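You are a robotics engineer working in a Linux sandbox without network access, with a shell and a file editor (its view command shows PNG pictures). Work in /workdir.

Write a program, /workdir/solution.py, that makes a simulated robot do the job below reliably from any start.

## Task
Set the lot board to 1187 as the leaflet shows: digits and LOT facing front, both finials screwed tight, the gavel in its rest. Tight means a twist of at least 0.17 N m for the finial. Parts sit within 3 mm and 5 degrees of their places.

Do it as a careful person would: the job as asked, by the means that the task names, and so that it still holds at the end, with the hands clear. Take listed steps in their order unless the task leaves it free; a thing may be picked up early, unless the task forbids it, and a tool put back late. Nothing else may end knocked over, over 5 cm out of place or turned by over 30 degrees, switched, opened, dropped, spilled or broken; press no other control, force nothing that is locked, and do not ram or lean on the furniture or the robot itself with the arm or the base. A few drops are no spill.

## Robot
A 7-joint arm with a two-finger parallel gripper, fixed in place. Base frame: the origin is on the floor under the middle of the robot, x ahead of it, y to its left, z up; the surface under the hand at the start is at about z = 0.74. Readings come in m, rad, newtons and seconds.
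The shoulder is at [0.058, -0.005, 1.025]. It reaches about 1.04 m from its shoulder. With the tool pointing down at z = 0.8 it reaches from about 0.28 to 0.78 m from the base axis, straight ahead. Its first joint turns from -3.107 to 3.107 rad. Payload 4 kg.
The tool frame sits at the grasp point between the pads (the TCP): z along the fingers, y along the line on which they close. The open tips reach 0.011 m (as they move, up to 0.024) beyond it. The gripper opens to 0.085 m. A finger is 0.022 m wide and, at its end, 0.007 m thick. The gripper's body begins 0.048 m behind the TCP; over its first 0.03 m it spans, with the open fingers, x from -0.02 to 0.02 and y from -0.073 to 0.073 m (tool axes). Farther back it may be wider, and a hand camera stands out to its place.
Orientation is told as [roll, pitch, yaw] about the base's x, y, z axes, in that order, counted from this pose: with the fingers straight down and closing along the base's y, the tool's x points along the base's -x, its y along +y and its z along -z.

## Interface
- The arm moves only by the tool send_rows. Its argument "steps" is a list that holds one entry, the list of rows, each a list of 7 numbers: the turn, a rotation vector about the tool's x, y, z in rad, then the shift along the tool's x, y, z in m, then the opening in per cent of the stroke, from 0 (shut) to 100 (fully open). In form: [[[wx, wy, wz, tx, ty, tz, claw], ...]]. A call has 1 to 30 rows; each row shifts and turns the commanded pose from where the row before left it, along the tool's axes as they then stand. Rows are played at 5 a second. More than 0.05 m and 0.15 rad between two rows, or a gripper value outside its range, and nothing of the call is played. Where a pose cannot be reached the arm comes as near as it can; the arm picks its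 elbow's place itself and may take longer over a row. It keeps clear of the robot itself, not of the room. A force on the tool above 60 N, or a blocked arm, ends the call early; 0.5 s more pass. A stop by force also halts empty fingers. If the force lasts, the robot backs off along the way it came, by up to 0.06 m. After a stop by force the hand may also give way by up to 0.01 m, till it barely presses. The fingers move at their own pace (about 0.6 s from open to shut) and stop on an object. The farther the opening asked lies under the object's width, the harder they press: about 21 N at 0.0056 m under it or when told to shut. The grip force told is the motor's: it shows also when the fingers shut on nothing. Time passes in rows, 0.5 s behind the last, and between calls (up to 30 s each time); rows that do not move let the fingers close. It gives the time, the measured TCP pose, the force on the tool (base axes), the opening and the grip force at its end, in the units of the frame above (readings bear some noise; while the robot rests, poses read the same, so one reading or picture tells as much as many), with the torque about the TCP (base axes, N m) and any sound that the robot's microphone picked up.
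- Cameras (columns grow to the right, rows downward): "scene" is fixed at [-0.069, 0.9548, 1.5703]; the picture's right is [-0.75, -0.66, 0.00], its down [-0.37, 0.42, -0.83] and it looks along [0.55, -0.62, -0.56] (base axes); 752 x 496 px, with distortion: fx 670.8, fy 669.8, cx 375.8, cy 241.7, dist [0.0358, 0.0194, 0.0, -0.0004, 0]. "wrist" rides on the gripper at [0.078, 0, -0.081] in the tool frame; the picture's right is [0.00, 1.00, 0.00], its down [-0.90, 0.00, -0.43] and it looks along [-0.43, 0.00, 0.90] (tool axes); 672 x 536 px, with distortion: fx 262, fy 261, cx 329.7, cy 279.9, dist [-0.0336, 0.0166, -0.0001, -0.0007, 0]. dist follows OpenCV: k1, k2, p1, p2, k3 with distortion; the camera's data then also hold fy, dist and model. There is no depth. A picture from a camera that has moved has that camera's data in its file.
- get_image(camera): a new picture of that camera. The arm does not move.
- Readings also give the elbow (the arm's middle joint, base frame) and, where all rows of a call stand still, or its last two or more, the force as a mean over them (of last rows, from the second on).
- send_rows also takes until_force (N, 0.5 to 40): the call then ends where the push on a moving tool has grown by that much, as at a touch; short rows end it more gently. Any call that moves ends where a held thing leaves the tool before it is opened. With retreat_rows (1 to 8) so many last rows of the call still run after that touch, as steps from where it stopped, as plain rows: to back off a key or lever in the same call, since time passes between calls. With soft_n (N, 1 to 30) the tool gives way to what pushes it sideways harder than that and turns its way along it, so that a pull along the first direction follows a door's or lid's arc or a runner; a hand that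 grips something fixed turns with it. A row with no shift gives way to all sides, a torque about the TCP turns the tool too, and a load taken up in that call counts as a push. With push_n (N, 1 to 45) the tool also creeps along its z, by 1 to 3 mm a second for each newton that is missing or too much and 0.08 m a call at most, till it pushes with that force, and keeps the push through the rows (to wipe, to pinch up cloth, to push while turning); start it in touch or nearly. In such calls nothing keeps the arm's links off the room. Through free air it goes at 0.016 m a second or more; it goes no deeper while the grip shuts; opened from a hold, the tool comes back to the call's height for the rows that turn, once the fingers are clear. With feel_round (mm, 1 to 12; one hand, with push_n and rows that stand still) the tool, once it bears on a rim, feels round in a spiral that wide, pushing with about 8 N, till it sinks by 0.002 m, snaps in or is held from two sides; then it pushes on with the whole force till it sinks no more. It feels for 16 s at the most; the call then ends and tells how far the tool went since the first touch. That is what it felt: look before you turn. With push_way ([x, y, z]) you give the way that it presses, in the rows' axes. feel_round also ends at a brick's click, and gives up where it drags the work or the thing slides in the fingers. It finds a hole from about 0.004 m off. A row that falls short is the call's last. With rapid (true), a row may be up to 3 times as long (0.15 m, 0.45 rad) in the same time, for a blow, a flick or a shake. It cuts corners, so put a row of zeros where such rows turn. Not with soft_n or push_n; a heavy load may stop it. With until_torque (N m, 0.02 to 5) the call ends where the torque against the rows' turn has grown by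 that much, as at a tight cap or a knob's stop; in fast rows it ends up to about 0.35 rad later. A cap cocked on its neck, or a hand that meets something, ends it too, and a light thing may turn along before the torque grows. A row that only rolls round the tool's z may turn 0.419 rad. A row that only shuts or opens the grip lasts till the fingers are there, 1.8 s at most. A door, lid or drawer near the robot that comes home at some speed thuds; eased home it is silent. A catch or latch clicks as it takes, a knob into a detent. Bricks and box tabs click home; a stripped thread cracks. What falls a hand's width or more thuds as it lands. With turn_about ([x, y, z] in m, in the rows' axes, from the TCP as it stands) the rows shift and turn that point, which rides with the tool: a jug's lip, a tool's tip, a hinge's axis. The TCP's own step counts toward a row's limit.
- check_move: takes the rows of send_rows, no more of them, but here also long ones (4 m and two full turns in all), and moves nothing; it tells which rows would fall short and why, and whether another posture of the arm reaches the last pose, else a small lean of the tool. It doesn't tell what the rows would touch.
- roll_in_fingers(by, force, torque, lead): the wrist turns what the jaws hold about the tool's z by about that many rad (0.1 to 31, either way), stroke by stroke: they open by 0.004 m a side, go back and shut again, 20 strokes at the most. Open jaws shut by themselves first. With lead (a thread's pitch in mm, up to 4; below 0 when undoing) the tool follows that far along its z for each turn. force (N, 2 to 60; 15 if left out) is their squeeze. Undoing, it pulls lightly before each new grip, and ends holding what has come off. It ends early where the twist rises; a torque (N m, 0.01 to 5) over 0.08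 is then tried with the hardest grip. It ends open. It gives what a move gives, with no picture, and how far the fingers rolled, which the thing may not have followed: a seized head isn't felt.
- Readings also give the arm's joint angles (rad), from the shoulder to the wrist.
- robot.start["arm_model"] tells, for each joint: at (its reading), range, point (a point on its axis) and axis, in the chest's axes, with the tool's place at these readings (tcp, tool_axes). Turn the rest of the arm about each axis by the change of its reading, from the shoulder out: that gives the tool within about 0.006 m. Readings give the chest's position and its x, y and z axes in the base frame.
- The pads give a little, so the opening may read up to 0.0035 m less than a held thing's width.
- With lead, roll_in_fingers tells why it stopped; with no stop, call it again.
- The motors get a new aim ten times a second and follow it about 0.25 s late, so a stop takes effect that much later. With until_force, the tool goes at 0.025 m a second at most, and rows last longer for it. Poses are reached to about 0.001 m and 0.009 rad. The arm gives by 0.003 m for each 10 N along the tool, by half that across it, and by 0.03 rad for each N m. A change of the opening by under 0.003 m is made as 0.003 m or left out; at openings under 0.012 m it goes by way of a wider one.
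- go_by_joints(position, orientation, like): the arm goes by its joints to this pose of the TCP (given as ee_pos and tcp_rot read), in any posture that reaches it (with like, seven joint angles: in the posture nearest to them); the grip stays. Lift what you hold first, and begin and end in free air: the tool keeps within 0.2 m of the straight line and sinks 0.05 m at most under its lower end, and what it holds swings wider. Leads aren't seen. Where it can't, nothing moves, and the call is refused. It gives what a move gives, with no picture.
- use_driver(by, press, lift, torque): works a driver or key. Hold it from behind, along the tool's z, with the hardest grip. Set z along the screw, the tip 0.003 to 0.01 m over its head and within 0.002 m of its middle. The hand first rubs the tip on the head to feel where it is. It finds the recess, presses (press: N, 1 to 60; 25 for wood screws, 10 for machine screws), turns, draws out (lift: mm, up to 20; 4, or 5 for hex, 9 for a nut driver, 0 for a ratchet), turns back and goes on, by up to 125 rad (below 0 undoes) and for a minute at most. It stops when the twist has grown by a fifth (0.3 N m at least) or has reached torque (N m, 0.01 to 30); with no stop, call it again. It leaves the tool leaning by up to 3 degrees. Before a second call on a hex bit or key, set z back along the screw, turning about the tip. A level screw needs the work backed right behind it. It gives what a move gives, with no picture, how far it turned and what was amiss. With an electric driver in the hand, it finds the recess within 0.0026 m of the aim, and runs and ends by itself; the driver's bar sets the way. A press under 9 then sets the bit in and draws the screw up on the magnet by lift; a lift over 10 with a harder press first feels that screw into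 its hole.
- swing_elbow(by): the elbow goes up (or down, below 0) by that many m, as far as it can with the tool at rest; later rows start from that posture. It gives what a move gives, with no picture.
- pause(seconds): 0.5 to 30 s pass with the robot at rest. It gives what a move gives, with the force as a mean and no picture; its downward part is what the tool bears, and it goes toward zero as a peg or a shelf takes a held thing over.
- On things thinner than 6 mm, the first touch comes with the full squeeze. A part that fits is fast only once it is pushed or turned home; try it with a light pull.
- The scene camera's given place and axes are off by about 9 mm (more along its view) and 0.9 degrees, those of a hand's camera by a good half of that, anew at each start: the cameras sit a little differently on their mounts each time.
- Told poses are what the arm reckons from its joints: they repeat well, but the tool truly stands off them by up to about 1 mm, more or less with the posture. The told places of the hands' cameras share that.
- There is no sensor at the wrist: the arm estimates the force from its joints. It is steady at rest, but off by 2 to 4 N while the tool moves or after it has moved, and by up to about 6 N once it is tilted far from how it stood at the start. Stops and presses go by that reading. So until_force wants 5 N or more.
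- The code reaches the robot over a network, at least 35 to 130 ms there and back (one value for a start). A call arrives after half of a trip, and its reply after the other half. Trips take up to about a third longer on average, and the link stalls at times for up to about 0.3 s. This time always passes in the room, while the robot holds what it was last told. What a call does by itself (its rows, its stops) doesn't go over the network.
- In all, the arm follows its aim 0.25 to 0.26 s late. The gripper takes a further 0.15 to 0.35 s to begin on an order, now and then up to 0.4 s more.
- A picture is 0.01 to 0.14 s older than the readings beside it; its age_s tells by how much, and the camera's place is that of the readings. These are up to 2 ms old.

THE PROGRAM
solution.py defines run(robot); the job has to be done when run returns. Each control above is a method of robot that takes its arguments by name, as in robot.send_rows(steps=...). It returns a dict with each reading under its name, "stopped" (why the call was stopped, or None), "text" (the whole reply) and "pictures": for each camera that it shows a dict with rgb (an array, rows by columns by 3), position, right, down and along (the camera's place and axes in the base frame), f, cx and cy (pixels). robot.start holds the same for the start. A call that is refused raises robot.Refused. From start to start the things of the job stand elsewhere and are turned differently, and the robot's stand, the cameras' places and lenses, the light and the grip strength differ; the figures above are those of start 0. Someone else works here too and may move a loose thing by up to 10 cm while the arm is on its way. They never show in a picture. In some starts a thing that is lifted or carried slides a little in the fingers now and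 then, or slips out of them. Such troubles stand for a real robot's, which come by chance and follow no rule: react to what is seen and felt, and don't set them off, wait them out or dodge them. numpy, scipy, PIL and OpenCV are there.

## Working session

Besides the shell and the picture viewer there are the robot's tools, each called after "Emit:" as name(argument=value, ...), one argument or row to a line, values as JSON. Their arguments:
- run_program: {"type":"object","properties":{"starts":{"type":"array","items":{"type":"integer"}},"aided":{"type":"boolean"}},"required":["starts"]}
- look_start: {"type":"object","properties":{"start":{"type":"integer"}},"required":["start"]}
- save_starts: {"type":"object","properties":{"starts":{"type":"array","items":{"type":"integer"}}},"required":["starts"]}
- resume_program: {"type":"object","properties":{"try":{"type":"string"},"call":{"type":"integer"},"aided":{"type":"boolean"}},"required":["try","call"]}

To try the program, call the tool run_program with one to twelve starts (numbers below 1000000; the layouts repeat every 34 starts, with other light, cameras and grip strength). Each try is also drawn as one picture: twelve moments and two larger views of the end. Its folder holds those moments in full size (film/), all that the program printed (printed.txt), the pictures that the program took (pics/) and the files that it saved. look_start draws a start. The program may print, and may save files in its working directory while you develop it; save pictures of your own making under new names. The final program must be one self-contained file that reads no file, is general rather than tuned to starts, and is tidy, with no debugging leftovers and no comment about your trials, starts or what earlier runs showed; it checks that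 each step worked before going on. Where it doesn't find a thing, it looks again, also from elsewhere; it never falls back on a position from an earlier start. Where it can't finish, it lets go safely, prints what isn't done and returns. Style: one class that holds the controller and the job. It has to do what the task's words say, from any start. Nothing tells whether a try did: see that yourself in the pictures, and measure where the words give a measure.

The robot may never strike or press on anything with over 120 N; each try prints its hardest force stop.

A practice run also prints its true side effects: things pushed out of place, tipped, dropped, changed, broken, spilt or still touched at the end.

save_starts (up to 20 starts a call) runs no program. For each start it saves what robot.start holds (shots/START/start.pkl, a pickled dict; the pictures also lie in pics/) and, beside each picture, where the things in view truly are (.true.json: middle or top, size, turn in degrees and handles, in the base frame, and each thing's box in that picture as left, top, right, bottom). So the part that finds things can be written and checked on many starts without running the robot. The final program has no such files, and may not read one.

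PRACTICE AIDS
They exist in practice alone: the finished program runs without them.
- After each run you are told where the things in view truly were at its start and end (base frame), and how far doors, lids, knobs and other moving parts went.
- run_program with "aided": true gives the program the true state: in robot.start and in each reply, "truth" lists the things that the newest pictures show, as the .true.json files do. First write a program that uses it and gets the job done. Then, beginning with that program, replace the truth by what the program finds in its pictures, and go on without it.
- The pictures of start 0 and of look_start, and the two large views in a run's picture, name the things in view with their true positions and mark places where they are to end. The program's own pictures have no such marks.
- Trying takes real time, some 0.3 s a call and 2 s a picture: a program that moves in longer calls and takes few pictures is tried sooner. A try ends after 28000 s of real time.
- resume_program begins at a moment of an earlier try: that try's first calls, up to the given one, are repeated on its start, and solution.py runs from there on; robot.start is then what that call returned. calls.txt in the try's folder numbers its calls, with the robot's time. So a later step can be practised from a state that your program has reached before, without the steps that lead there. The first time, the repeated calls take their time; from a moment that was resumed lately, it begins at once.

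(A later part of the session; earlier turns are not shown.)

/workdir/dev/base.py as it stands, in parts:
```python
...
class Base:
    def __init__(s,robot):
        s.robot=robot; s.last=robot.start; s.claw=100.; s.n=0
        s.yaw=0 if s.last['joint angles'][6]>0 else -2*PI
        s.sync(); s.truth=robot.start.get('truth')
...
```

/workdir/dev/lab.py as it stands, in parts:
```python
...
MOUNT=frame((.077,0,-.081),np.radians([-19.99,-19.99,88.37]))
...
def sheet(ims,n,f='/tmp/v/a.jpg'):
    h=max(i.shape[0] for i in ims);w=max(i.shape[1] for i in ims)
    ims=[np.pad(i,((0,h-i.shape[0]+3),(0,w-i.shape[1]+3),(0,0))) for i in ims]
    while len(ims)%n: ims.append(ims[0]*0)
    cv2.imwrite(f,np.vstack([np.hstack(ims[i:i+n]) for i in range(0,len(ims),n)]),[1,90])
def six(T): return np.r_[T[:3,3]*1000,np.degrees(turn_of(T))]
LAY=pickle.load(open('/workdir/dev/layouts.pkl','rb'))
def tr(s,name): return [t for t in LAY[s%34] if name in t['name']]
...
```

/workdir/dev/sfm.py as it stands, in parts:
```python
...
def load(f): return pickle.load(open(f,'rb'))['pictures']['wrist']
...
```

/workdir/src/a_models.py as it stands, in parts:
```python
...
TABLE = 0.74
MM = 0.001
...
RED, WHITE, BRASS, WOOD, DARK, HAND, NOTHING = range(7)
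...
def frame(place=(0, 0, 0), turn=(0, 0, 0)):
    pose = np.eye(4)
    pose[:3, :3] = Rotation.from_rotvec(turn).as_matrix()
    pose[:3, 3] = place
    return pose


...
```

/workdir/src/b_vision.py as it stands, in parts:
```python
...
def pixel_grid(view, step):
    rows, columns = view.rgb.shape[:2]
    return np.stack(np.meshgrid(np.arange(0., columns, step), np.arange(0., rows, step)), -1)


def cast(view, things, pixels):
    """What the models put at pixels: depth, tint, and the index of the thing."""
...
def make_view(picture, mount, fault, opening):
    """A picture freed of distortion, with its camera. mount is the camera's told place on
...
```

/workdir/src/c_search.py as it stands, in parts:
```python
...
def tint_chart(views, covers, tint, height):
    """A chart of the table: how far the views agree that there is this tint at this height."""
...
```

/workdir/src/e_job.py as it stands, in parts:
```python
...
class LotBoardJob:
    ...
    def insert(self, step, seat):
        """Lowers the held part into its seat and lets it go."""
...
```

```bash
cd /workdir; head -75 runs/008_start8/log.txt | cut -c1-210; grep -n -A2 -m3 "False" runs/008_start8/log.txt | cut -c1-300; grep -m3 "send_rows" runs/008_start8/log.txt | cut -c1-400
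```

```text
   #2 go_by_joints  [1.2, 0.6, -1.3] [0.02, 0.17, -0.04] 0.0851
calibrated 13 [ 0.4 -0.2 -6.3 -0.2  0.1  0.1] [529.   49.9 740.   -0.    0.   -0. ]
  stock #28 board None 0.0 [529.   49.9 740.   -0.    0.   -0. ]
  stock #28 leaflet None 0.0 [ 578.1 -561.6  740.    -0.     0.   -90. ]
  stock #28 tile None 0.03 [742.9 200.2 763.   90.   -2.8  -2.8]
  stock #28 tile None 0.0 [745.7 -51.9 745.  -66.5  71.   66.5]
  stock #28 tile None 0.0 [725.9 -47.6 769.  -63.2  73.   63.2]
  stock #28 tile None 0.15 [ 742.6  -75.8  775.    -0.     0.  -111.4]
  stock #28 tile None 0.05 [744.9  27.2 783.   -0.    0.   86.4]
  stock #28 tile None 0.23 [761.  201.  745.  -67.   70.7  67. ]
  stock #28 rail None 0.39 [ 578.8 -265.4  755.     0.    -0.    -0. ]
  stock #28 gavel None 0.0 [ 351.7 -156.5  757.6    3.1    0.8   29.8]
  stock #28 finial None 0.0 [ 689.3 -191.9  747.     0.    -0.     3.6]
  stock #28 finial None 0.0 [ 650.  -112.3  751.9   84.   -38.2  -38.2]
      fit #28 study tile 0.00 [745.7 -51.9 745.  -66.5  71.   66.5] d [-0. -0.  0.  0.  0.  0.] ERR [ 148.7 -337.9  -38. ] yaw -117.0 tilt 0
      fit #28 study tile 0.00 [745.7 -51.9 745.  -66.5  71.   66.5] d [-0. -0.  0.  0.  0.  0.] ERR [ 148.7 -337.9  -38. ] yaw -117.0 tilt 0
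SETBACK #28 in study the tile is not where it was
      fit #44 take_stock board 0.66 [528.9  49.6 740.   -0.    0.    0. ] d [-0.1 -0.3  0.  -0.  -0.   0. ] 
      fit #44 take_stock leaflet 0.11 [ 579.5 -560.6  740.    -0.     0.   -90. ] d [-1.   1.3  0.  -0.   0.  -0. ] 
      fit #44 take_stock tile 0.22 [742.7 197.7 763.   90.   -2.5  -2.5] d [-0.1  0.   2.5  0.   0.3  0. ] ERR [145.7 -88.3 -20. ] yaw -117.0 tilt 0
      fit #44 take_stock tile 0.18 [726.5 -48.5 769.  -66.7  70.9  66.7] d [-0.  -0.7 -0.8 -4.8  0.   0. ] ERR [ 129.5 -334.5  -14. ] yaw -117.0 tilt 0
      fit #44 take_stock tile 0.19 [ 740.6  -74.1  775.    -0.     0.  -111. ] d [-0.8 -2.5 -0.   0.   0.   0.4] ERR [ 143.6 -360.1   -8. ] yaw -117.0 tilt 0
      fit #44 take_stock tile 0.31 [743.8  28.5 783.   -0.    0.   77.9] d [ 1.2  1.2 -0.   0.   0.  -8.5] ERR [ 146.8 -257.5   -0. ] yaw -117.0 tilt 0
      fit #44 take_stock tile 0.18 [760.3 199.5 745.  -70.6  68.5  70.6] d [-0.   0.6 -1.5 -4.8 -0.   0. ] ERR [163.3 -86.5 -38. ] yaw -117.0 tilt 0
      fit #44 take_stock rail 0.84 [ 578.9 -265.3  755.     0.    -0.     0.1] d [ 0.   0.1  0.   0.  -0.   0.1] ERR [-1.1 -0.3  0. ] yaw -90.0 tilt 0
      fit #44 take_stock gavel 0.54 [ 351.7 -156.3  757.6    3.1    0.8   30. ] d [ 0.1  0.2 -0.  -0.   0.   0.3] ERR [-1.   0.4 -0.4] yaw -60.0 tilt 2
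      fit #44 take_stock finial 0.80 [ 689.2 -192.1  747.    -0.    -0.     6. ] d [-0.1 -0.2  0.  -0.  -0.   2.4] ERR [-0.8 -1.1  0. ] yaw -93.0 tilt 0
      fit #44 take_stock finial 0.69 [ 649.9 -112.8  751.9   84.   -38.2  -38.2] d [ 0.3  0.   0.3 -0.   0.   0. ] ERR [-0.8 -0.7 -0.1] yaw 41.0 tilt 87
  stock #44 board None 0.0 [528.9  49.6 740.   -0.    0.    0. ]
  stock #44 rail None 0.39 [ 578.8 -265.4  755.     0.    -0.    -0. ]
  stock #44 gavel None 0.0 [ 351.7 -156.5  757.6    3.1    0.8   29.8]
  stock #44 finial None 0.0 [ 689.3 -191.9  747.     0.    -0.     3.6]
  stock #44 finial None 0.0 [ 650.  -112.3  751.9   84.   -38.2  -38.2]
  stock #44 leaflet None 0.0 [ 451.5 -560.5  740.     0.    -0.   -90. ]
  stock #44 tile 8 0.73 [652.5 396.1 783.    0.    0.  -26.6]
  stock #44 tile 1 0.85 [596.4 285.3 783.   -0.   -0.  -26.8]
  stock #44 tile 3 0.69 [624.5 340.5 783.   -0.   -0.  -26.8]
  stock #44 tile None 0.05 [737.7  46.1 775.   -0.   -0.   26.7]
  stock #44 tile None 0.25 [746.5 300.1 763.    3.9 125.5 125.5]
  stock #44 tile None 0.13 [741.8 207.  763.   90.    0.6   0.6]
      fit #48 study tile 0.69 [596.5 285.7 783.   -0.   -0.  -26.9] d [-0.1  0.4 -0.  -0.   0.  -0.1] ERR [-0.5 -0.3 -0. ] yaw -117.0 tilt 0
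      fit #48 study tile 0.65 [596.7 285.6 782.6  -0.1   0.3 -27.1] d [ 0.2 -0.  -0.4 -0.2  0.2 -0.1] ERR [-0.3 -0.4 -0.4] yaw -117.0 tilt 0
  studied #48 tile 1 0.95 [596.5 285.7 783.   -0.   -0.  -26.9]
  plan tile 1 of 1187 grasp [ 0.  0. 31.] [ 0.  0. -1.] gap 0.018 at [ 0.6   0.29  0.81 -2.04 -0.   -0.  ] to seat [ 0.57  0.13  0.83 -1.57 -0.    0.  ]
      fit #51 pick tile 0.76 [596.6 285.7 783.   -0.   -0.  -27.5] d [ 0.   0.1  0.  -0.  -0.  -0.5] ERR [-0.4 -0.3 -0. ] yaw -117.0 tilt 0
      move #53 True [596.6 285.7 814.2] err [ 0.2 -0.8 -1.5 -4.1 -4.5  0.1] [1.2, -1.1, 2.3] 0.0277
  picked #56 0.0101 34.4
      fit #60 measure_grip tile 0.83 [568.1 128.  865.4  -0.5   0.3  -0.2] d [-0.1  0.6  1.7 -0.3  0.   0. ] ERR [-0.9  0.   0.4] yaw -90.0 tilt 0
      fit #60 measure_grip tile 0.82 [568.1 128.  865.3  -0.5   0.3  -0.2] d [-0.1  0.5  6.6 -0.4  0.   0. ] ERR [-0.9 -0.   0.3] yaw -90.0 tilt 0
      fit #60 measure_grip tile 0.29 [568.1 127.6 854.7  -0.5   0.3  -0.1] d [-0.1  0.2  2.  -0.3  0.   0. ] ERR [ -0.9  -0.4 -10.3] yaw -90.0 tilt 0
      fit #60 refit_board board 0.74 [528.8  50.  739.9  -0.    0.   -0.1] d [-0.1  0.4 -0.1  0.  -0.  -0.1] ERR [-1.2 -0.  -0.1] yaw -90.0 tilt 0
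      move #61 True [569.5 127.3 872.6] err [-0.5 -0.5 -0.8 -6.5 -5.6  4.4] [0.2, -1.4, 0.1] 0.0101
      fit #62 measure_grip tile 0.73 [568.5 128.  842.9   0.    0.   -0.2] d [-0.1  0.5  0.3  0.1 -0.   0. ] ERR [-0.5  0.   0.9] yaw -90.0 tilt 1
      fit #62 measure_grip tile 0.74 [568.5 127.7 842.7  -0.2   0.   -0.2] d [-0.1  0.1  5.2 -0.1 -0.   0. ] ERR [-0.5 -0.3  0.7] yaw -90.0 tilt 1
      fit #62 measure_grip tile 0.23 [568.6 127.9 832.2  -0.3   0.   -0.2] d [-0.1  0.4  0.6 -0.2 -0.   0. ] ERR [-0.4 -0.1 -9.8] yaw -90.0 tilt 1
      move #63 True [569.5 127.3 828.6] err [-0.  -0.6 -0.1 -6.5 -5.6  4.4] [1.6, 0.8, 1.0] 0.0101
      fit #66 refit_board board 0.64 [528.8  50.  740.   -0.    0.   -0.1] d [-0.  -0.   0.1 -0.   0.  -0. ] ERR [-1.2 -0.  -0. ] yaw -90.0 tilt 0
      fit #66 inspect tile 0.84 [568.9 129.9 801.8  -0.1   0.   -0.3] d [ 0.   2.   2.8 -0.1  0.  -0.2] ERR [-1.1  0.9  2.8] yaw -90.0 tilt 0
SETBACK #66 in carry_out the tile 1 of 1187 is not home
      fit #83 take_stock board 0.70 [528.9  49.9 740.   -0.    0.   -0. ] d [ 0.1 -0.1  0.  -0.  -0.   0.1] ERR [-1.1 -0.1 -0. ] yaw -90.0 tilt 0
      fit #83 take_stock rail 0.89 [ 578.8 -265.2  755.     0.    -0.    -0.1] d [-0.   0.1  0.   0.  -0.  -0. ] ERR [-1.2 -0.2  0. ] yaw -90.0 tilt 0
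      fit #83 take_stock gavel 0.55 [ 351.7 -156.4  757.6    3.1    0.8   29.9] d [ 0.   0.1 -0.  -0.   0.   0.1] ERR [-1.3  0.2 -0.4] yaw -60.0 tilt 2
      fit #83 take_stock finial 0.78 [ 689.2 -191.3  747.    -0.    -0.     3.9] d [ 0.   0.6  0.  -0.  -0.   0.3] ERR [-0.8 -0.3  0. ] yaw -93.0 tilt 0
      fit #83 take_stock finial 0.72 [ 649.9 -112.3  751.9   84.   -38.3  -38.3] d [-0.   0.   0.1 -0.  -0.2  0. ] ERR [-0.9 -0.2 -0.1] yaw 41.0 tilt 87
      fit #83 take_stock leaflet 0.11 [ 451.4 -560.6  740.     0.    -0.   -90.1] d [ 0.  -0.1  0.  -0.   0.  -0.1] 
      fit #83 take_stock tile 0.61 [652.8 395.7 783.   -0.    0.  -26.8] d [ 0.4 -0.3  0.  -0.  -0.  -0.2] ERR [-1.2 -1.3  0. ] yaw -117.0 tilt 0
      fit #83 take_stock tile 0.73 [624.4 340.5 783.   -0.   -0.  -26.9] d [-0.1 -0.1 -0.   0.  -0.  -0.1] ERR [-29.6 -56.5  -0. ] yaw -117.0 tilt 0
      fit #83 take_stock tile 0.23 [739.2  45.5 775.   -0.   -0.   24.5] d [ 1.1 -1.3 -0.  -0.   0.  -2.2] ERR [169.2 -83.5 -24. ] yaw -90.0 tilt 0
      fit #83 take_stock tile 0.33 [748.7 298.  763.    3.9 125.5 125.5] d [-2.3  0.  -2.  -0.   0.  -0. ] ERR [ 94.7 -99.  -20. ] yaw -117.0 tilt 0
      fit #83 take_stock tile 0.31 [742.7 202.4 763.   89.9  -4.2  -4.2] d [ 0.8  0.   4.6 -0.  -6.   0. ] ERR [172.7  73.4 -36. ] yaw -90.0 tilt 0
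      fit #83 take_stock tile 0.67 [568.6 128.2 801.8  -0.1   0.   -0.3] d [-0.3 -1.7 -0.   0.   0.  -0. ] ERR [-1.4 -0.8  2.8] yaw -90.0 tilt 0
  stock #83 board None 0.0 [528.9  49.9 740.   -0.    0.   -0. ]
  stock #83 rail None 0.39 [ 578.8 -265.4  755.     0.    -0.    -0. ]
  stock #83 gavel None 0.0 [ 351.7 -156.5  757.6    3.1    0.8   29.8]
  stock #83 finial None 0.0 [ 689.3 -191.9  747.     0.    -0.     3.6]
129:      move #139 False [ 560. -320. 1090.] err [ 51.4 162.   -1.8  -2.2  -2.  -10. ] [3.5, -0.1, 1.4] 0.0848
130-SETBACK #139 in travel the arm was stopped on its way
131-   #150 send_rows out of reach, approached as far as the arm can: row 6 (row 6: joint 1, 6 at its end (1 is at the shoulder); short by 0.013 m and 0.0 rad) [0.6, 0.2, -0.1] [-0.04, 0.22, -0.08] 0.0848
132:      move #150 False [ 620. -200. 1070.] err [ 6.8 48.2 -0.6  0.  -5.7  1.1] [0.6, 0.2, -0.1] 0.0848
133-SETBACK #150 in travel the arm was stopped on its way
134-   #161 send_rows out of reach, approached as far as the arm can: row 3 (row 3: joint 1, 6 at its end (1 is at the shoulder); short by 0.031 m and 0.0 rad) [1.6, -0.3, 0.7] [0.13, 0.29, 0.0] 0.0848
135:      move #161 False [ 560. -320. 1090.] err [ 53.7 166.9  -0.4   1.8  -4.   -4. ] [1.6, -0.3, 0.7] 0.0848
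136-SETBACK #161 in travel the arm was stopped on its way
137-   #172 send_rows out of reach, approached as far as the arm can: row 6 (row 6: joint 1, 6 at its end (1 is at the shoulder); short by 0.013 m and 0.0 rad) [1.9, 1.1, 0.6] [-0.22, 0.29, 0.0] 0.0848
   #139 send_rows out of reach, approached as far as the arm can: row 3 (row 3: joint 1, 6 at its end (1 is at the shoulder); short by 0.025 m and 0.0 rad) [3.5, -0.1, 1.4] [0.09, 0.49, 0.08] 0.0848
   #150 send_rows out of reach, approached as far as the arm can: row 6 (row 6: joint 1, 6 at its end (1 is at the shoulder); short by 0.013 m and 0.0 rad) [0.6, 0.2, -0.1] [-0.04, 0.22, -0.08] 0.0848
   #161 send_rows out of reach, approached as far as the arm can: row 3 (row 3: joint 1, 6 at its end (1 is at the shoulder); short by 0.031 m and 0.0 rad) [1.6, -0.3, 0.7] [0.13, 0.29, 0.0] 0.0848
```

```bash
cd /workdir; cat >> dev/lab.py <<'E'
def replies(run):
    f=open(f'/workdir/runs/{run}/replies.pkl','rb'); R=[('start',pickle.load(f))]
    while True:
        try: R.append(pickle.load(f))
        except EOFError: return R
def fault_of(run):
    import re
    l=[l for l in open(f'/workdir/runs/{run}/log.txt') if l.startswith('calibrated')]
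    if not l: return np.eye(4)
    a=np.array(re.findall(r'\[(.*?)\]',l[0])[0].split(),float); return frame(a[:3]*MM,np.radians(a[3:]))
def rview(R,n,fault=np.eye(4)):
    d=R[n][1]; p=dict(d['pictures']['wrist']); p['rgb']=cv2.imdecode(p['rgb'],1)
    w=next(r[1]['gripper_width'] for r in R[n::-1] if isinstance(r[1],dict) and 'gripper_width' in r[1])
    v=make_view(p,MOUNT,fault,w); v.truth=d.get('truth'); v.n=n; return v
def rviews(R,a,b,fault=np.eye(4)): return [rview(R,n,fault) for n in range(a,min(b+1,len(R))) if R[n][0]=='get_image']
def tintim(v): return np.dstack([v.tints[WHITE],np.maximum(v.tints[BRASS],v.tints[WOOD]//2),v.tints[RED]])
E
cat > /tmp/s.py <<'E'
import sys; sys.path.insert(0,'/workdir/dev')
from lab import *
R=replies('008_start8')
for n,(k,d) in enumerate(R[:140]):
    if 'joint angles' in d and (n<20 or n%8<2): print(n,np.round(d['ee_pos'],2),np.round(d['joint angles'],2))
V=rviews(R,0,18,fault_of('008_start8'))
cov=[(np.zeros((134,168)),np.where(cast(v,[],pixel_grid(v,4))[1]==HAND,WHITE,NOTHING)) for v in V]
ch=[tint_chart(V,cov,WHITE,TABLE+h) for h in (.005,.03,.074)]
im=np.hstack([cv2.cvtColor((c*255).astype(np.uint8)[::-1],8) for c in ch])
sheet([np.vstack([np.hstack([cv2.resize(x,None,fx=.6,fy=.6) for x in (V[i].rgb[...,::-1].astype(np.uint8),tintim(V[i]))]) for i in (0,3)]),im],2)
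E
python3 /tmp/s.py
```

```text
0 [0.52 0.16 0.99] [-0.15  0.6  -0.83  1.4   0.44  1.33  2.44]
1 [0.52 0.16 0.99] [-0.15  0.6  -0.83  1.4   0.44  1.33  2.44]
2 [0.4  0.1  1.09] [ 0.19  0.1  -0.1   1.61  0.01  1.43  1.28]
3 [0.36 0.16 1.09] [ 0.31  0.08 -0.2   1.64  0.02  1.43  1.05]
5 [0.36 0.4  1.09] [ 0.78  0.48 -0.27  1.1   0.12  1.58  0.55]
7 [0.5  0.4  1.09] [ 0.67  0.78 -0.23  0.58  0.16  1.8   0.77]
9 [0.62 0.16 1.09] [ 0.2   0.72 -0.23  0.68  0.15  1.75  1.22]
11 [ 0.64 -0.08  1.09] [-0.22  0.73 -0.22  0.66  0.15  1.77  1.64]
13 [ 0.56 -0.32  1.09] [-0.64  0.76 -0.21  0.6   0.15  1.79  2.08]
15 [ 0.36 -0.32  1.09] [-0.98  0.31 -0.22  1.35  0.07  1.49  2.32]
17 [ 0.36 -0.08  1.09] [-0.67  0.01 -0.41  1.7   0.01  1.43  1.82]
19 [0.53 0.04 0.96] [-0.31  0.56 -0.63  1.52  0.34  1.19  2.32]
25 [0.49 0.06 0.97] [ 0.2   0.38  0.09  1.66 -0.04  1.12 -0.66]
33 [0.45 0.45 1.07] [ 0.77  0.76 -0.26  0.66  0.18  1.73 -0.09]
41 [ 0.48 -0.4   1.07] [-0.84  0.7  -0.21  0.79  0.14  1.67  1.53]
49 [0.64 0.18 0.87] [ 0.13  0.88 -0.37  1.11  0.3   1.21  0.36]
56 [0.6  0.28 0.9 ] [ 0.3   0.87 -0.44  1.04  0.34  1.29  0.4 ]
57 [0.6  0.29 0.99] [ 0.32  0.82 -0.44  0.84  0.32  1.53  0.44]
64 [0.57 0.13 0.83] [-0.06  0.8  -0.51  1.51  0.45  0.94  0.98]
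65 [0.57 0.13 0.88] [-0.07  0.73 -0.55  1.45  0.4   1.07  1.01]
72 [0.5  0.4  1.09] [ 0.56  0.81 -0.65  0.6   0.47  1.82  0.65]
80 [ 0.36 -0.32  1.09] [-1.35  0.42 -0.84  1.32  0.31  1.53  2.11]
88 [0.67 0.05 0.89] [-0.22  0.96 -0.74  1.02  0.6   1.34  1.16]
89 [0.57 0.13 0.88] [-0.17  0.78 -0.75  1.47  0.57  1.11  0.88]
96 [0.57 0.13 0.9 ] [-0.17  0.77 -0.76  1.43  0.56  1.16  0.9 ]
104 [0.57 0.13 0.96] [-0.19  0.71 -0.8   1.34  0.5   1.29  0.95]
105 [ 0.63 -0.14  0.96] [-0.58  0.84 -0.77  1.07  0.55  1.42  1.48]
112 [ 0.66 -0.04  0.86] [-0.39  0.97 -0.72  1.14  0.61  1.24  1.28]
113 [0.33 0.05 1.07] [-0.72 -0.1  -0.78  1.85 -0.08  1.36  0.8 ]
121 [0.66 0.05 1.07] [-0.13  0.86 -0.82  0.61  0.6   1.81  0.52]
129 [0.36 0.16 1.09] [-1.56 -0.33 -1.62  1.62 -0.33  1.5   1.54]
137 [ 0.64 -0.08  1.09] [-3.01 -0.84 -2.03  0.66 -0.79  1.9   2.06]
```

View /tmp/v/a.jpg

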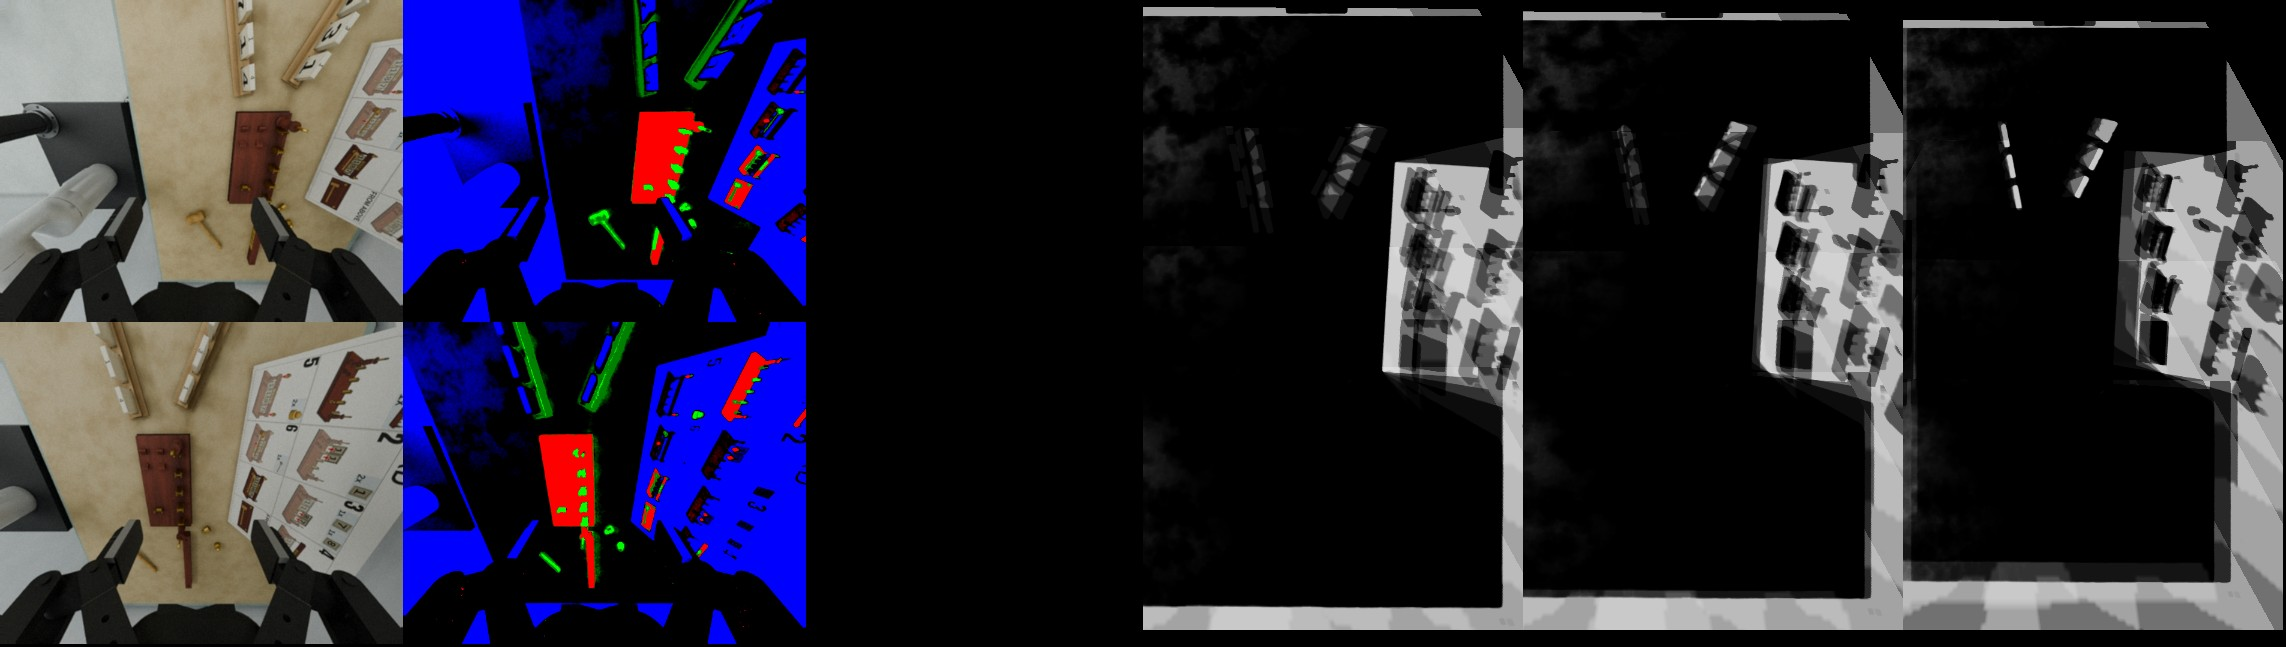

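```bash
cd /workdir && wc -l src/*.py dev/tail.py dev/lab.py && cat src/a_models.py src/b_vision.py
```

```text
  181 src/a_models.py
  207 src/b_vision.py
  163 src/c_search.py
  139 src/d_planning.py
  517 src/e_job.py
   67 dev/tail.py
  114 dev/lab.py
 1388 total
"""Sets the lot board to 1187: four tiles, the header rail, two finials and the gavel.

Parts are found with the hand camera, by fitting the outlines of simple solid models to
its pictures. A part's own frame has x to its back, y to its left and z up. Models are
written in millimetres, all else is in metres and radians.
"""
import functools
import itertools
from types import SimpleNamespace as Record

import cv2
import numpy as np
from scipy.spatial import ConvexHull
from scipy.spatial.transform import Rotation

NUMBER = "1187"
TABLE = 0.74
MM = 0.001
X, Y, Z = np.eye(3)
RED, WHITE, BRASS, WOOD, DARK, HAND, NOTHING = range(7)


# Frames: 4 x 4 matrices.

def frame(place=(0, 0, 0), turn=(0, 0, 0)):
    pose = np.eye(4)
    pose[:3, :3] = Rotation.from_rotvec(turn).as_matrix()
    pose[:3, 3] = place
    return pose


def carry(pose, points):
    return np.asarray(points) @ pose[:3, :3].T + pose[:3, 3]


def inverse(pose):
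    return np.linalg.inv(pose)


def turn_of(pose):
    return Rotation.from_matrix(pose[:3, :3]).as_rotvec()


def shifted(pose, by):
    return frame(by) @ pose


def length(vectors):
    return np.linalg.norm(vectors, axis=-1)


# Models: lists of convex solids.

def solid(points, tint, sharp=False):
    """The convex hull of points; the creases of a sharp one show in pictures."""
    points = np.asarray(points, float) * MM
    hull = ConvexHull(points)
    planes, face = np.unique(hull.equations.round(7), axis=0, return_inverse=True)
    edges = [(*np.delete(corners, k), face[i], face[j])
             for i, corners in enumerate(hull.simplices)
             for k, j in enumerate(hull.neighbors[i]) if face[i] < face[j]]
    edges = np.array(edges)
    low, high = points.min(0), points.max(0)
    return Record(points=points[hull.vertices], planes=planes, ends=points[edges[:, :2]],
                  faces=edges[:, 2:], tint=tint, sharp=sharp,
                  middle=(low + high) / 2, half=(high - low) / 2)


def block(xs, ys, zs):
    return np.array(list(itertools.product(xs, ys, zs)), float)


def rounded(half_x, half_y, radius, z):
    """The outline of a rectangle with round corners, at one height."""
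    arc = np.linspace(0, np.pi / 2, 4)
    return [(i * (half_x - radius + radius * np.cos(a)), j * (half_y - radius + radius * np.sin(a)), z)
            for i in (-1, 1) for j in (-1, 1) for a in arc]


def turned(profile, at=(0, 0, 0), axis=2):
    """The points of a body of revolution, from (height, radius) pairs."""
    angles = np.arange(16) * np.pi / 8
    points = [(r * np.cos(a), r * np.sin(a), h) for h, r in profile for a in angles]
    return np.roll(points, axis - 2, axis=1) + at


ROW = 40
SLOTS = (78, 26, -26, -78)
STUDS = (122, -122)


def board_model():
    base = [rounded(68 - inset, 143 - inset, 4, z) for inset, z in ((0, 8), (0, 20.4), (0.5, 22.2), (1.8, 23.5), (3.6, 24))]
    parts = [solid(block((-69.8, 69.8), (-144.6, 144.6), (0, 7.8)), DARK), solid(np.vstack(base), RED),
             solid(block((-40.2, -15.8), (-73.8, -66.2), (24, 46)), BRASS)]
    for y in STUDS:
        parts += [solid(turned(profile, (ROW, y, 0)), tint) for profile, tint in (
            ([(24, 13), (30, 13)], RED), ([(30, 8), (50.5, 11.4), (90, 7.3)], RED),
            ([(86.3, 7.3), (89.3, 12), (95, 12)], RED), ([(95, 2.9), (135, 2.9), (136, 2)], BRASS))]
    for y in range(-104, 105, 52):
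        sides = (y - (6.3 if y > -100 else 0.5), y + (6.3 if y < 100 else 0.5))
        parts.append(solid(block((ROW - 6, ROW + 6), (y - 1.2, y + 1.2), (24, 64)), BRASS))
        parts += [solid(np.vstack([block((ROW + 5.5 * i,), sides, (24, 60)),
                                   block((ROW + 8.6 * i,), sides, (24, 64))]), BRASS) for i in (-1, 1)]
    return parts


def leaflet_model():
    return [solid(np.vstack([block((0, 193), (-210, 210), (0,)), block((135,), (-210, 210), (265,))]), WHITE)]


MODELS = {
    "board": board_model(),
    "leaflet": leaflet_model(),
    "holder": [solid(block((-25, 25), (-34, 34), (-43, -35)), WOOD),
               solid(block((-11, 11), (-32, 32), (-35, -21)), WOOD)],
    "tile": [solid(block((-5, 5), (-23, 23), (-35, 35)), WHITE, sharp=True)],
    "rail": [solid(rounded(13, 137, 3, -15) + rounded(13, 137, 3, 15), RED)],
    "finial": [solid(turned([(-7, 11.9), (5.7, 11.9), (9.5, 4.5)]), BRASS),
               solid(turned([(9, 4.5), (14.3, 8.6), (20.4, 7.2), (25, 1.5)]), BRASS)],
    "gavel": [solid(turned([(0, 15), (29.4 * end, 17.6), (33 * end, 14)], axis=0), WOOD) for end in (-1, 1)]
    + [solid(turned([(-15, 7.6), (-38, 5.5)], axis=1), WOOD),
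       solid(turned([(-38, 5.5), (-180, 7.4), (-196.5, 6.8)], axis=1), WOOD)],
}


def fingertip(opening):
    """How far the fingertips reach beyond the TCP, in mm."""
    return np.sqrt(57 ** 2 - (opening / MM / 2 - 5) ** 2) - 32.8


@functools.cache
def hand_model(opening):
    """The gripper, its camera and the wrist in the tool frame; the first six are the fingers."""
    gap, tip = opening / MM / 2, fingertip(opening)
    parts = []
    for side in ((1, 1, 1), (1, -1, 1)):
        knuckle = block((-15, 15), (gap + 1, gap + 30), (tip - 46,))
        parts += [block((-11, 11), (gap, gap + 7.5), (tip, tip - 38)) * side,
                  np.vstack([block((-9, 9), (gap + 7, gap + 13), (tip - 12,)), knuckle]) * side,
                  np.vstack([knuckle * (1.3, 1, 1), block((-20, 20), (4, 66 + gap / 6), (-62, -95))]) * side]
    parts += [block((-20, 20), (-25, 25), (-48, -95)), turned([(-90, 38), (-160, 40)]),
              block((-55, -30), (-17, 17), (-86, -125)), block((62, 100), (-16, 16), (-76, -125)),
              block((0, 75), (-45, 45), (-125, -170)), turned([(-160, 47), (-360, 50)])]
    return [solid(points, HAND) for points in parts]


def thing(kind, pose):
    return Record(kind=kind, solids=MODELS[kind], pose=pose, digit=None, clarity=0.0, seat=None)


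def depth_in(solids, points):
    """How far points lie outside the solids at least; below zero inside."""
    return np.min([(points @ part.planes[:, :3].T + part.planes[:, 3]).max(-1) for part in solids], 0)


def resting(kind, turn, floor=0.0):
    """The pose of a part that is turned like this and bears on a floor above the table."""
    pose = frame(turn=turn)
    lowest = min(carry(pose, part.points)[:, 2].min() for part in MODELS[kind])
    return shifted(pose, Z * (TABLE + floor - lowest))


GLYPHS = """
1           3           4           7           8
....+++.... ...+###+... ......+++.. .+++++++++. ...+###+...
...+###.... ..#######.. .....+##+.. .+#######+. ..###+###..
..##+##.... .+##...##+. ....+###+.. .......##.. ..##...##+.
..+..##.... .......##+. ....#++#+.. ......+#+.. .+##...##+.
.....##.... .......##.. ...+#.+#+.. ......##... ..##...##..
.....##.... ....++##... ...#+.+#+.. .....+#+... ...#####+..
.....##.... ....+###... ..##..+#+.. .....##.... ..+##+##+..
.....##.... ......+##+. .+#...+#+.. ....+#+.... .+##...##+.
.....##.... .......+#+. .##+++###+. ....##..... .+#+...+##.
.....##.... .+#+...+#+. .+++++###+. ....##..... .+##...+##.
..+++##++.. .+##+.+##+. ......+#+.. ...+##..... .+##+..##+.
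..########. ..+#####+.. ......+#+.. ...+#+..... ..+#####+..
...+++..... ....+++.... .......+... ........... ....+++....
""".strip().split("\n")
DIGITS = {digit: np.array([["#+.".index(c) for c in row.split()[i]] for row in GLYPHS[1:]], np.float32)
          for i, digit in enumerate(GLYPHS[0].split())}


# Pictures.

def ramp(values, zero, one):
    return np.clip((values - zero) / (one - zero), 0, 1)


def project(view, points):
    """Pixels and depths of points given in the base frame."""
    seen = carry(inverse(view.camera), points)
    depth = np.maximum(seen[..., 2:], 1e-3)
    return seen[..., :2] / depth * view.focus + view.centre, depth[..., 0]


def rays(view, pixels):
    """The directions through pixels, scaled to a depth of 1."""
    flat = (pixels - view.centre) / view.focus
    return np.concatenate([flat, np.ones_like(flat[..., :1])], -1) @ view.camera[:3, :3].T


def sample(image, pixels):
    """The image's values at an array of pixels that has two leading axes."""
    return cv2.remap(image, pixels.astype(np.float32), None, cv2.INTER_LINEAR,
                     borderMode=cv2.BORDER_REPLICATE)


def within(view, pixels, border):
    return ((pixels >= border) & (pixels < np.array(view.rgb.shape[1::-1]) - border)).all(-1)


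def pixel_grid(view, step):
    rows, columns = view.rgb.shape[:2]
    return np.stack(np.meshgrid(np.arange(0., columns, step), np.arange(0., rows, step)), -1)


def cast(view, things, pixels):
    """What the models put at pixels: depth, tint, and the index of the thing."""
    ways = rays(view, pixels.reshape(-1, 2))
    depth, tint, owner = np.full(len(ways), np.inf), np.full(len(ways), NOTHING), np.full(len(ways), -1)
    square = (ways ** 2).sum(1)
    for index, item in enumerate([*things, view.hand]):
        eye = carry(inverse(item.pose), view.camera[:3, 3])
        local = ways @ item.pose[:3, :3]
        for part in item.solids:
            offset = part.middle - eye
            near = np.flatnonzero(offset @ offset - (local @ offset) ** 2 / square < part.half @ part.half)
            if not len(near):
                continue
            slope = local[near] @ part.planes[:, :3].T + 1e-12
            cross = -(part.planes[:, :3] @ eye + part.planes[:, 3]) / slope
            enter = np.where(slope < 0, cross, 0).max(1)
            leave = np.where(slope > 0, cross, np.inf).min(1)
            hit = (enter < leave) & (enter < depth[near])
            depth[near[hit]], tint[near[hit]], owner[near[hit]] = enter[hit], part.tint, index
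    return [values.reshape(pixels.shape[:-1]) for values in (depth, tint, owner)]


def tint_maps(view):
    """How well each pixel fits each tint, judged against the colour of the mat."""
    logs = np.log(cv2.GaussianBlur(view.rgb, (0, 0), 0.6) + 4)
    colour = np.stack([logs[..., 0] - logs[..., 1], logs[..., 1] - logs[..., 2], logs[..., 1]], -1)
    ways = rays(view, pixel_grid(view, 4))
    eye = view.camera[:3, 3]
    spots = eye + ways * (TABLE - eye[2]) / np.minimum(ways[..., 2:], -1e-3)
    seen = colour[::4, ::4][(abs(spots[..., 0] - 0.6) < 0.33) & (abs(spots[..., 1]) < 0.52)]
    seen = seen[(seen[:, 0] < 0.36) & (seen[:, 1] > 0.1) & (seen[:, 2] > np.log(60))]
    mat = np.median(seen, 0) if len(seen) > 100 else (0.12, 0.3, 5)
    red, yellow, light = np.moveaxis(colour - mat, -1, 0).astype(np.float32)
    maps = {
        RED: ramp(red - 0.5 * np.maximum(yellow, 0), 0.1, 0.25) * ramp(yellow, 0.6, 0.35),
        WHITE: ramp(-yellow - red, 0.08, 0.2) * ramp(light, -1.1, -0.7),
        BRASS: ramp(yellow, 0.25, 0.5) * ramp(yellow - red, -0.05, 0.15),
        WOOD: ramp(yellow + 1.5 * red, 0.17, 0.35) * ramp(yellow - red, -0.15, 0),
        DARK: ramp(light, -0.7, -1.2),
    }
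    return [(255 * maps[tint]).astype(np.uint8) for tint in sorted(maps)]


def make_view(picture, mount, fault, opening):
    """A picture freed of distortion, with its camera. mount is the camera's told place on
    the tool, fault the step from there to its true place."""
    lens = np.array([[picture["f"], 0, picture["cx"]], [0, picture["fy"], picture["cy"]], [0, 0, 1]])
    maps = cv2.initUndistortRectifyMap(lens, np.array(picture["dist"], float), None, lens,
                                       picture["rgb"].shape[1::-1], cv2.CV_32FC1)
    told = camera_pose(picture)
    view = Record(rgb=cv2.remap(picture["rgb"].astype(np.float32), *maps, cv2.INTER_CUBIC,
                                borderMode=cv2.BORDER_REPLICATE).clip(0, 255),
                  focus=np.diag(lens)[:2], centre=lens[:2, 2], camera=told @ fault,
                  hand=Record(pose=told @ inverse(mount), solids=hand_model(round(opening, 3))[:7]))
    view.tints = tint_maps(view)
    return view


def camera_pose(picture):
    axes = np.array([picture["right"], picture["down"], picture["along"]]).T
    return frame(picture["position"], Rotation.from_matrix(axes).as_rotvec())


# Fitting outlines.

def outline(view, item, others):
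    """Points on the edges of a thing that should show in a view, with their outward
    normals in the picture and the tint inside them (NOTHING at a crease)."""
    eye = carry(inverse(item.pose), view.camera[:3, 3])
    found = []
    for part in item.solids:
        facing = (part.planes[:, :3] @ eye + part.planes[:, 3] > 0)[part.faces].sum(1)
        chosen = (facing == 1) | ((facing == 2) & part.sharp)
        ends, crease = part.ends[chosen], facing[chosen] == 2
        pixels, depth = project(view, carry(item.pose, ends))
        run = pixels[:, 1] - pixels[:, 0]
        spans = np.where(depth.min(1) > 0.01, length(run), 0).clip(0, 900)
        count = np.round(np.minimum(spans / 2.5, 2.5 * np.sqrt(spans)) + 0.2).astype(int)
        edge = np.repeat(np.arange(len(ends)), count)
        share = (np.arange(len(edge)) - (np.cumsum(count) - count)[edge] + 0.5) / count[edge]
        normal = run[edge, ::-1] * (1, -1) / length(run[edge])[:, None]
        inner = project(view, carry(item.pose, part.points.mean(0)))[0]
        normal *= np.sign(((pixels[edge, 0] - inner) * normal).sum(1) + 1e-9)[:, None]
        points = ends[edge, 0] + share[:, None] * (ends[edge, 1] - ends[edge, 0])
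        found.append((points, normal, np.full(len(edge), part.tint), crease[edge]))
    points, normal, tint, crease = map(np.concatenate, zip(*found))
    pixels, depth = project(view, carry(item.pose, points))
    beside = pixels[:, None] + normal[:, None] * np.array([-0.7, 1.5, 3])[:, None]
    depths, tints, owner = cast(view, [item, *others], beside)
    shows = (owner[:, 0] == 0) & (tints[:, 0] == tint) & (depths[:, 0] > depth - 0.012)
    contrast = (tints[:, 1] != tint) & (depths[:, 1] > depth - 0.008) | crease
    keep = shows & contrast & (tints[:, 1:] != HAND).all(1) & within(view, pixels, 8)
    return points[keep], normal[keep], np.where(crease, NOTHING, tint)[keep]


def find_edges(view, pixels, normal, tint, reach):
    """For each outline point the offset along its normal to the likeliest edge, and how
    clear that edge is, from 0 to 1."""
    steps = np.arange(-reach - 3, reach + 3.1, 0.5)
    line = pixels[:, None] + normal[:, None] * steps[:, None]
    along = (normal[:, ::-1] * (1, -1))[:, None]
    colours = sum(sample(view.rgb, line + k * along) for k in (-1, 0, 1)) / 3
    slope = length(colours[:, 2:] - colours[:, :-2])[:, 4:-4]
    fits = np.zeros(line.shape[:2])
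    for kind in set(tint) - {NOTHING}:
        fits[tint == kind] = sample(view.tints[kind], line[tint == kind]) / 255
    drop = (fits[:, :-12] + fits[:, 2:-10] - fits[:, 10:-2] - fits[:, 12:]) / 2
    drop[tint == NOTHING] = 0.3
    before, peak, after = slope[:, :-2], slope[:, 1:-1], slope[:, 2:]
    clear = (peak >= before) * (peak > after) * peak ** 2 / (peak ** 2 + 100) * ramp(drop, -0.25, 0.6)
    best = (clear * peak ** 0.3 * np.exp(-0.7 * (steps[6:-6] / reach) ** 2)).argmax(1)
    before, peak, after, clear = (a[np.arange(len(best)), best] for a in (before, peak, after, clear))
    return steps[6:-6][best] + 0.25 * (after - before) / np.maximum(2 * peak - before - after, 1e-6), clear


def fit(item, views, others, slack, reach=8, axes=np.eye(3), camera_slack=None):
    """Moves a thing till its outline lies on the edges in the views. slack tells how far it
    may plausibly shift along and turn about the axes. With camera_slack the camera's place on
    the tool is fitted too; that correction is returned."""
    slack = np.concatenate([slack, np.full(6, 1e-9) if camera_slack is None else camera_slack])
    start, cameras, twist = item.pose, [view.camera for view in views], np.zeros(12)
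    for span in [reach] * 2 + [r for r in (12, 8, 5, 3) if r < reach] + [2, 2]:
        marks = []
        for view in views:
            points, normal, tint = outline(view, item, others)
            if len(points):
                pixels = project(view, carry(item.pose, points))[0]
                offset, clear = find_edges(view, pixels, normal, tint, span)
                marks.append((view, points, normal, (pixels * normal).sum(1) + offset, clear))
        for tolerance in np.array([1, 0.6, 0.35, 0.2]) * span:
            matrix, vector = np.diag(slack ** -2.), -twist / slack ** 2
            for view, points, normal, target, clear in marks:
                world = carry(item.pose, points)
                seen = carry(inverse(view.camera), world)
                miss = (project(view, world)[0] * normal).sum(1) - target
                pull = normal * view.focus / seen[:, 2:]
                pull = np.column_stack([pull, -(pull * seen[:, :2]).sum(1) / seen[:, 2]])
                force = pull @ view.camera[:3, :3].T
                rows = np.hstack([force @ axes, np.cross(world - item.pose[:3, 3], force) @ axes,
                                  -pull, -np.cross(seen, pull)])
                weight = clear / (1 + (miss / tolerance) ** 2) ** 2 / (1 + 0.5 * tolerance ** 2)
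                matrix += rows.T @ (rows * weight[:, None])
                vector -= rows.T @ (miss * weight)
            twist += slack * np.linalg.solve(matrix * np.outer(slack, slack), vector * slack)
            item.pose = (frame(start[:3, 3] + axes @ twist[:3], axes @ twist[3:6])
                         @ shifted(start, -start[:3, 3]))
            if camera_slack is not None:
                for view, camera in zip(views, cameras):
                    view.camera = camera @ frame(twist[6:9], twist[9:])
    return frame(twist[6:9], twist[9:])


def belief(item, views, others):
    """How well the views bear out a thing's colour and all sides of its outline, from 0 to 1."""
    sides, inside = [[], [], [], []], [np.zeros(2)]
    for view in views:
        points, normal, tint = outline(view, item, others)
        if len(points):
            pixels = project(view, carry(item.pose, points))[0]
            offset, clear = find_edges(view, pixels, normal, tint, 2)
            side = np.round(np.arctan2(normal[:, 1], normal[:, 0]) / np.pi * 2).astype(int) % 4
            for k, marks in enumerate(sides):
                marks.extend((clear * ramp(abs(offset), 2.2, 1.2))[side == k])
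            spots = np.stack(np.meshgrid(*np.linspace(pixels.min(0), pixels.max(0), 16).T), -1)
            _, tints, owner = cast(view, [item, *others], spots)
            inside += [sample(view.tints[kind], spots)[(owner == 0) & (tints == kind)] / 255
                       for kind in set(tint) - {NOTHING}]
    shares = [np.mean(marks) + 0.02 for marks in sides if len(marks) >= 4]
    if len(shares) < 2:
        return 0.0
    return np.exp(np.log(shares).mean()) * ramp(np.concatenate(inside).mean(), 0.05, 0.5)
```

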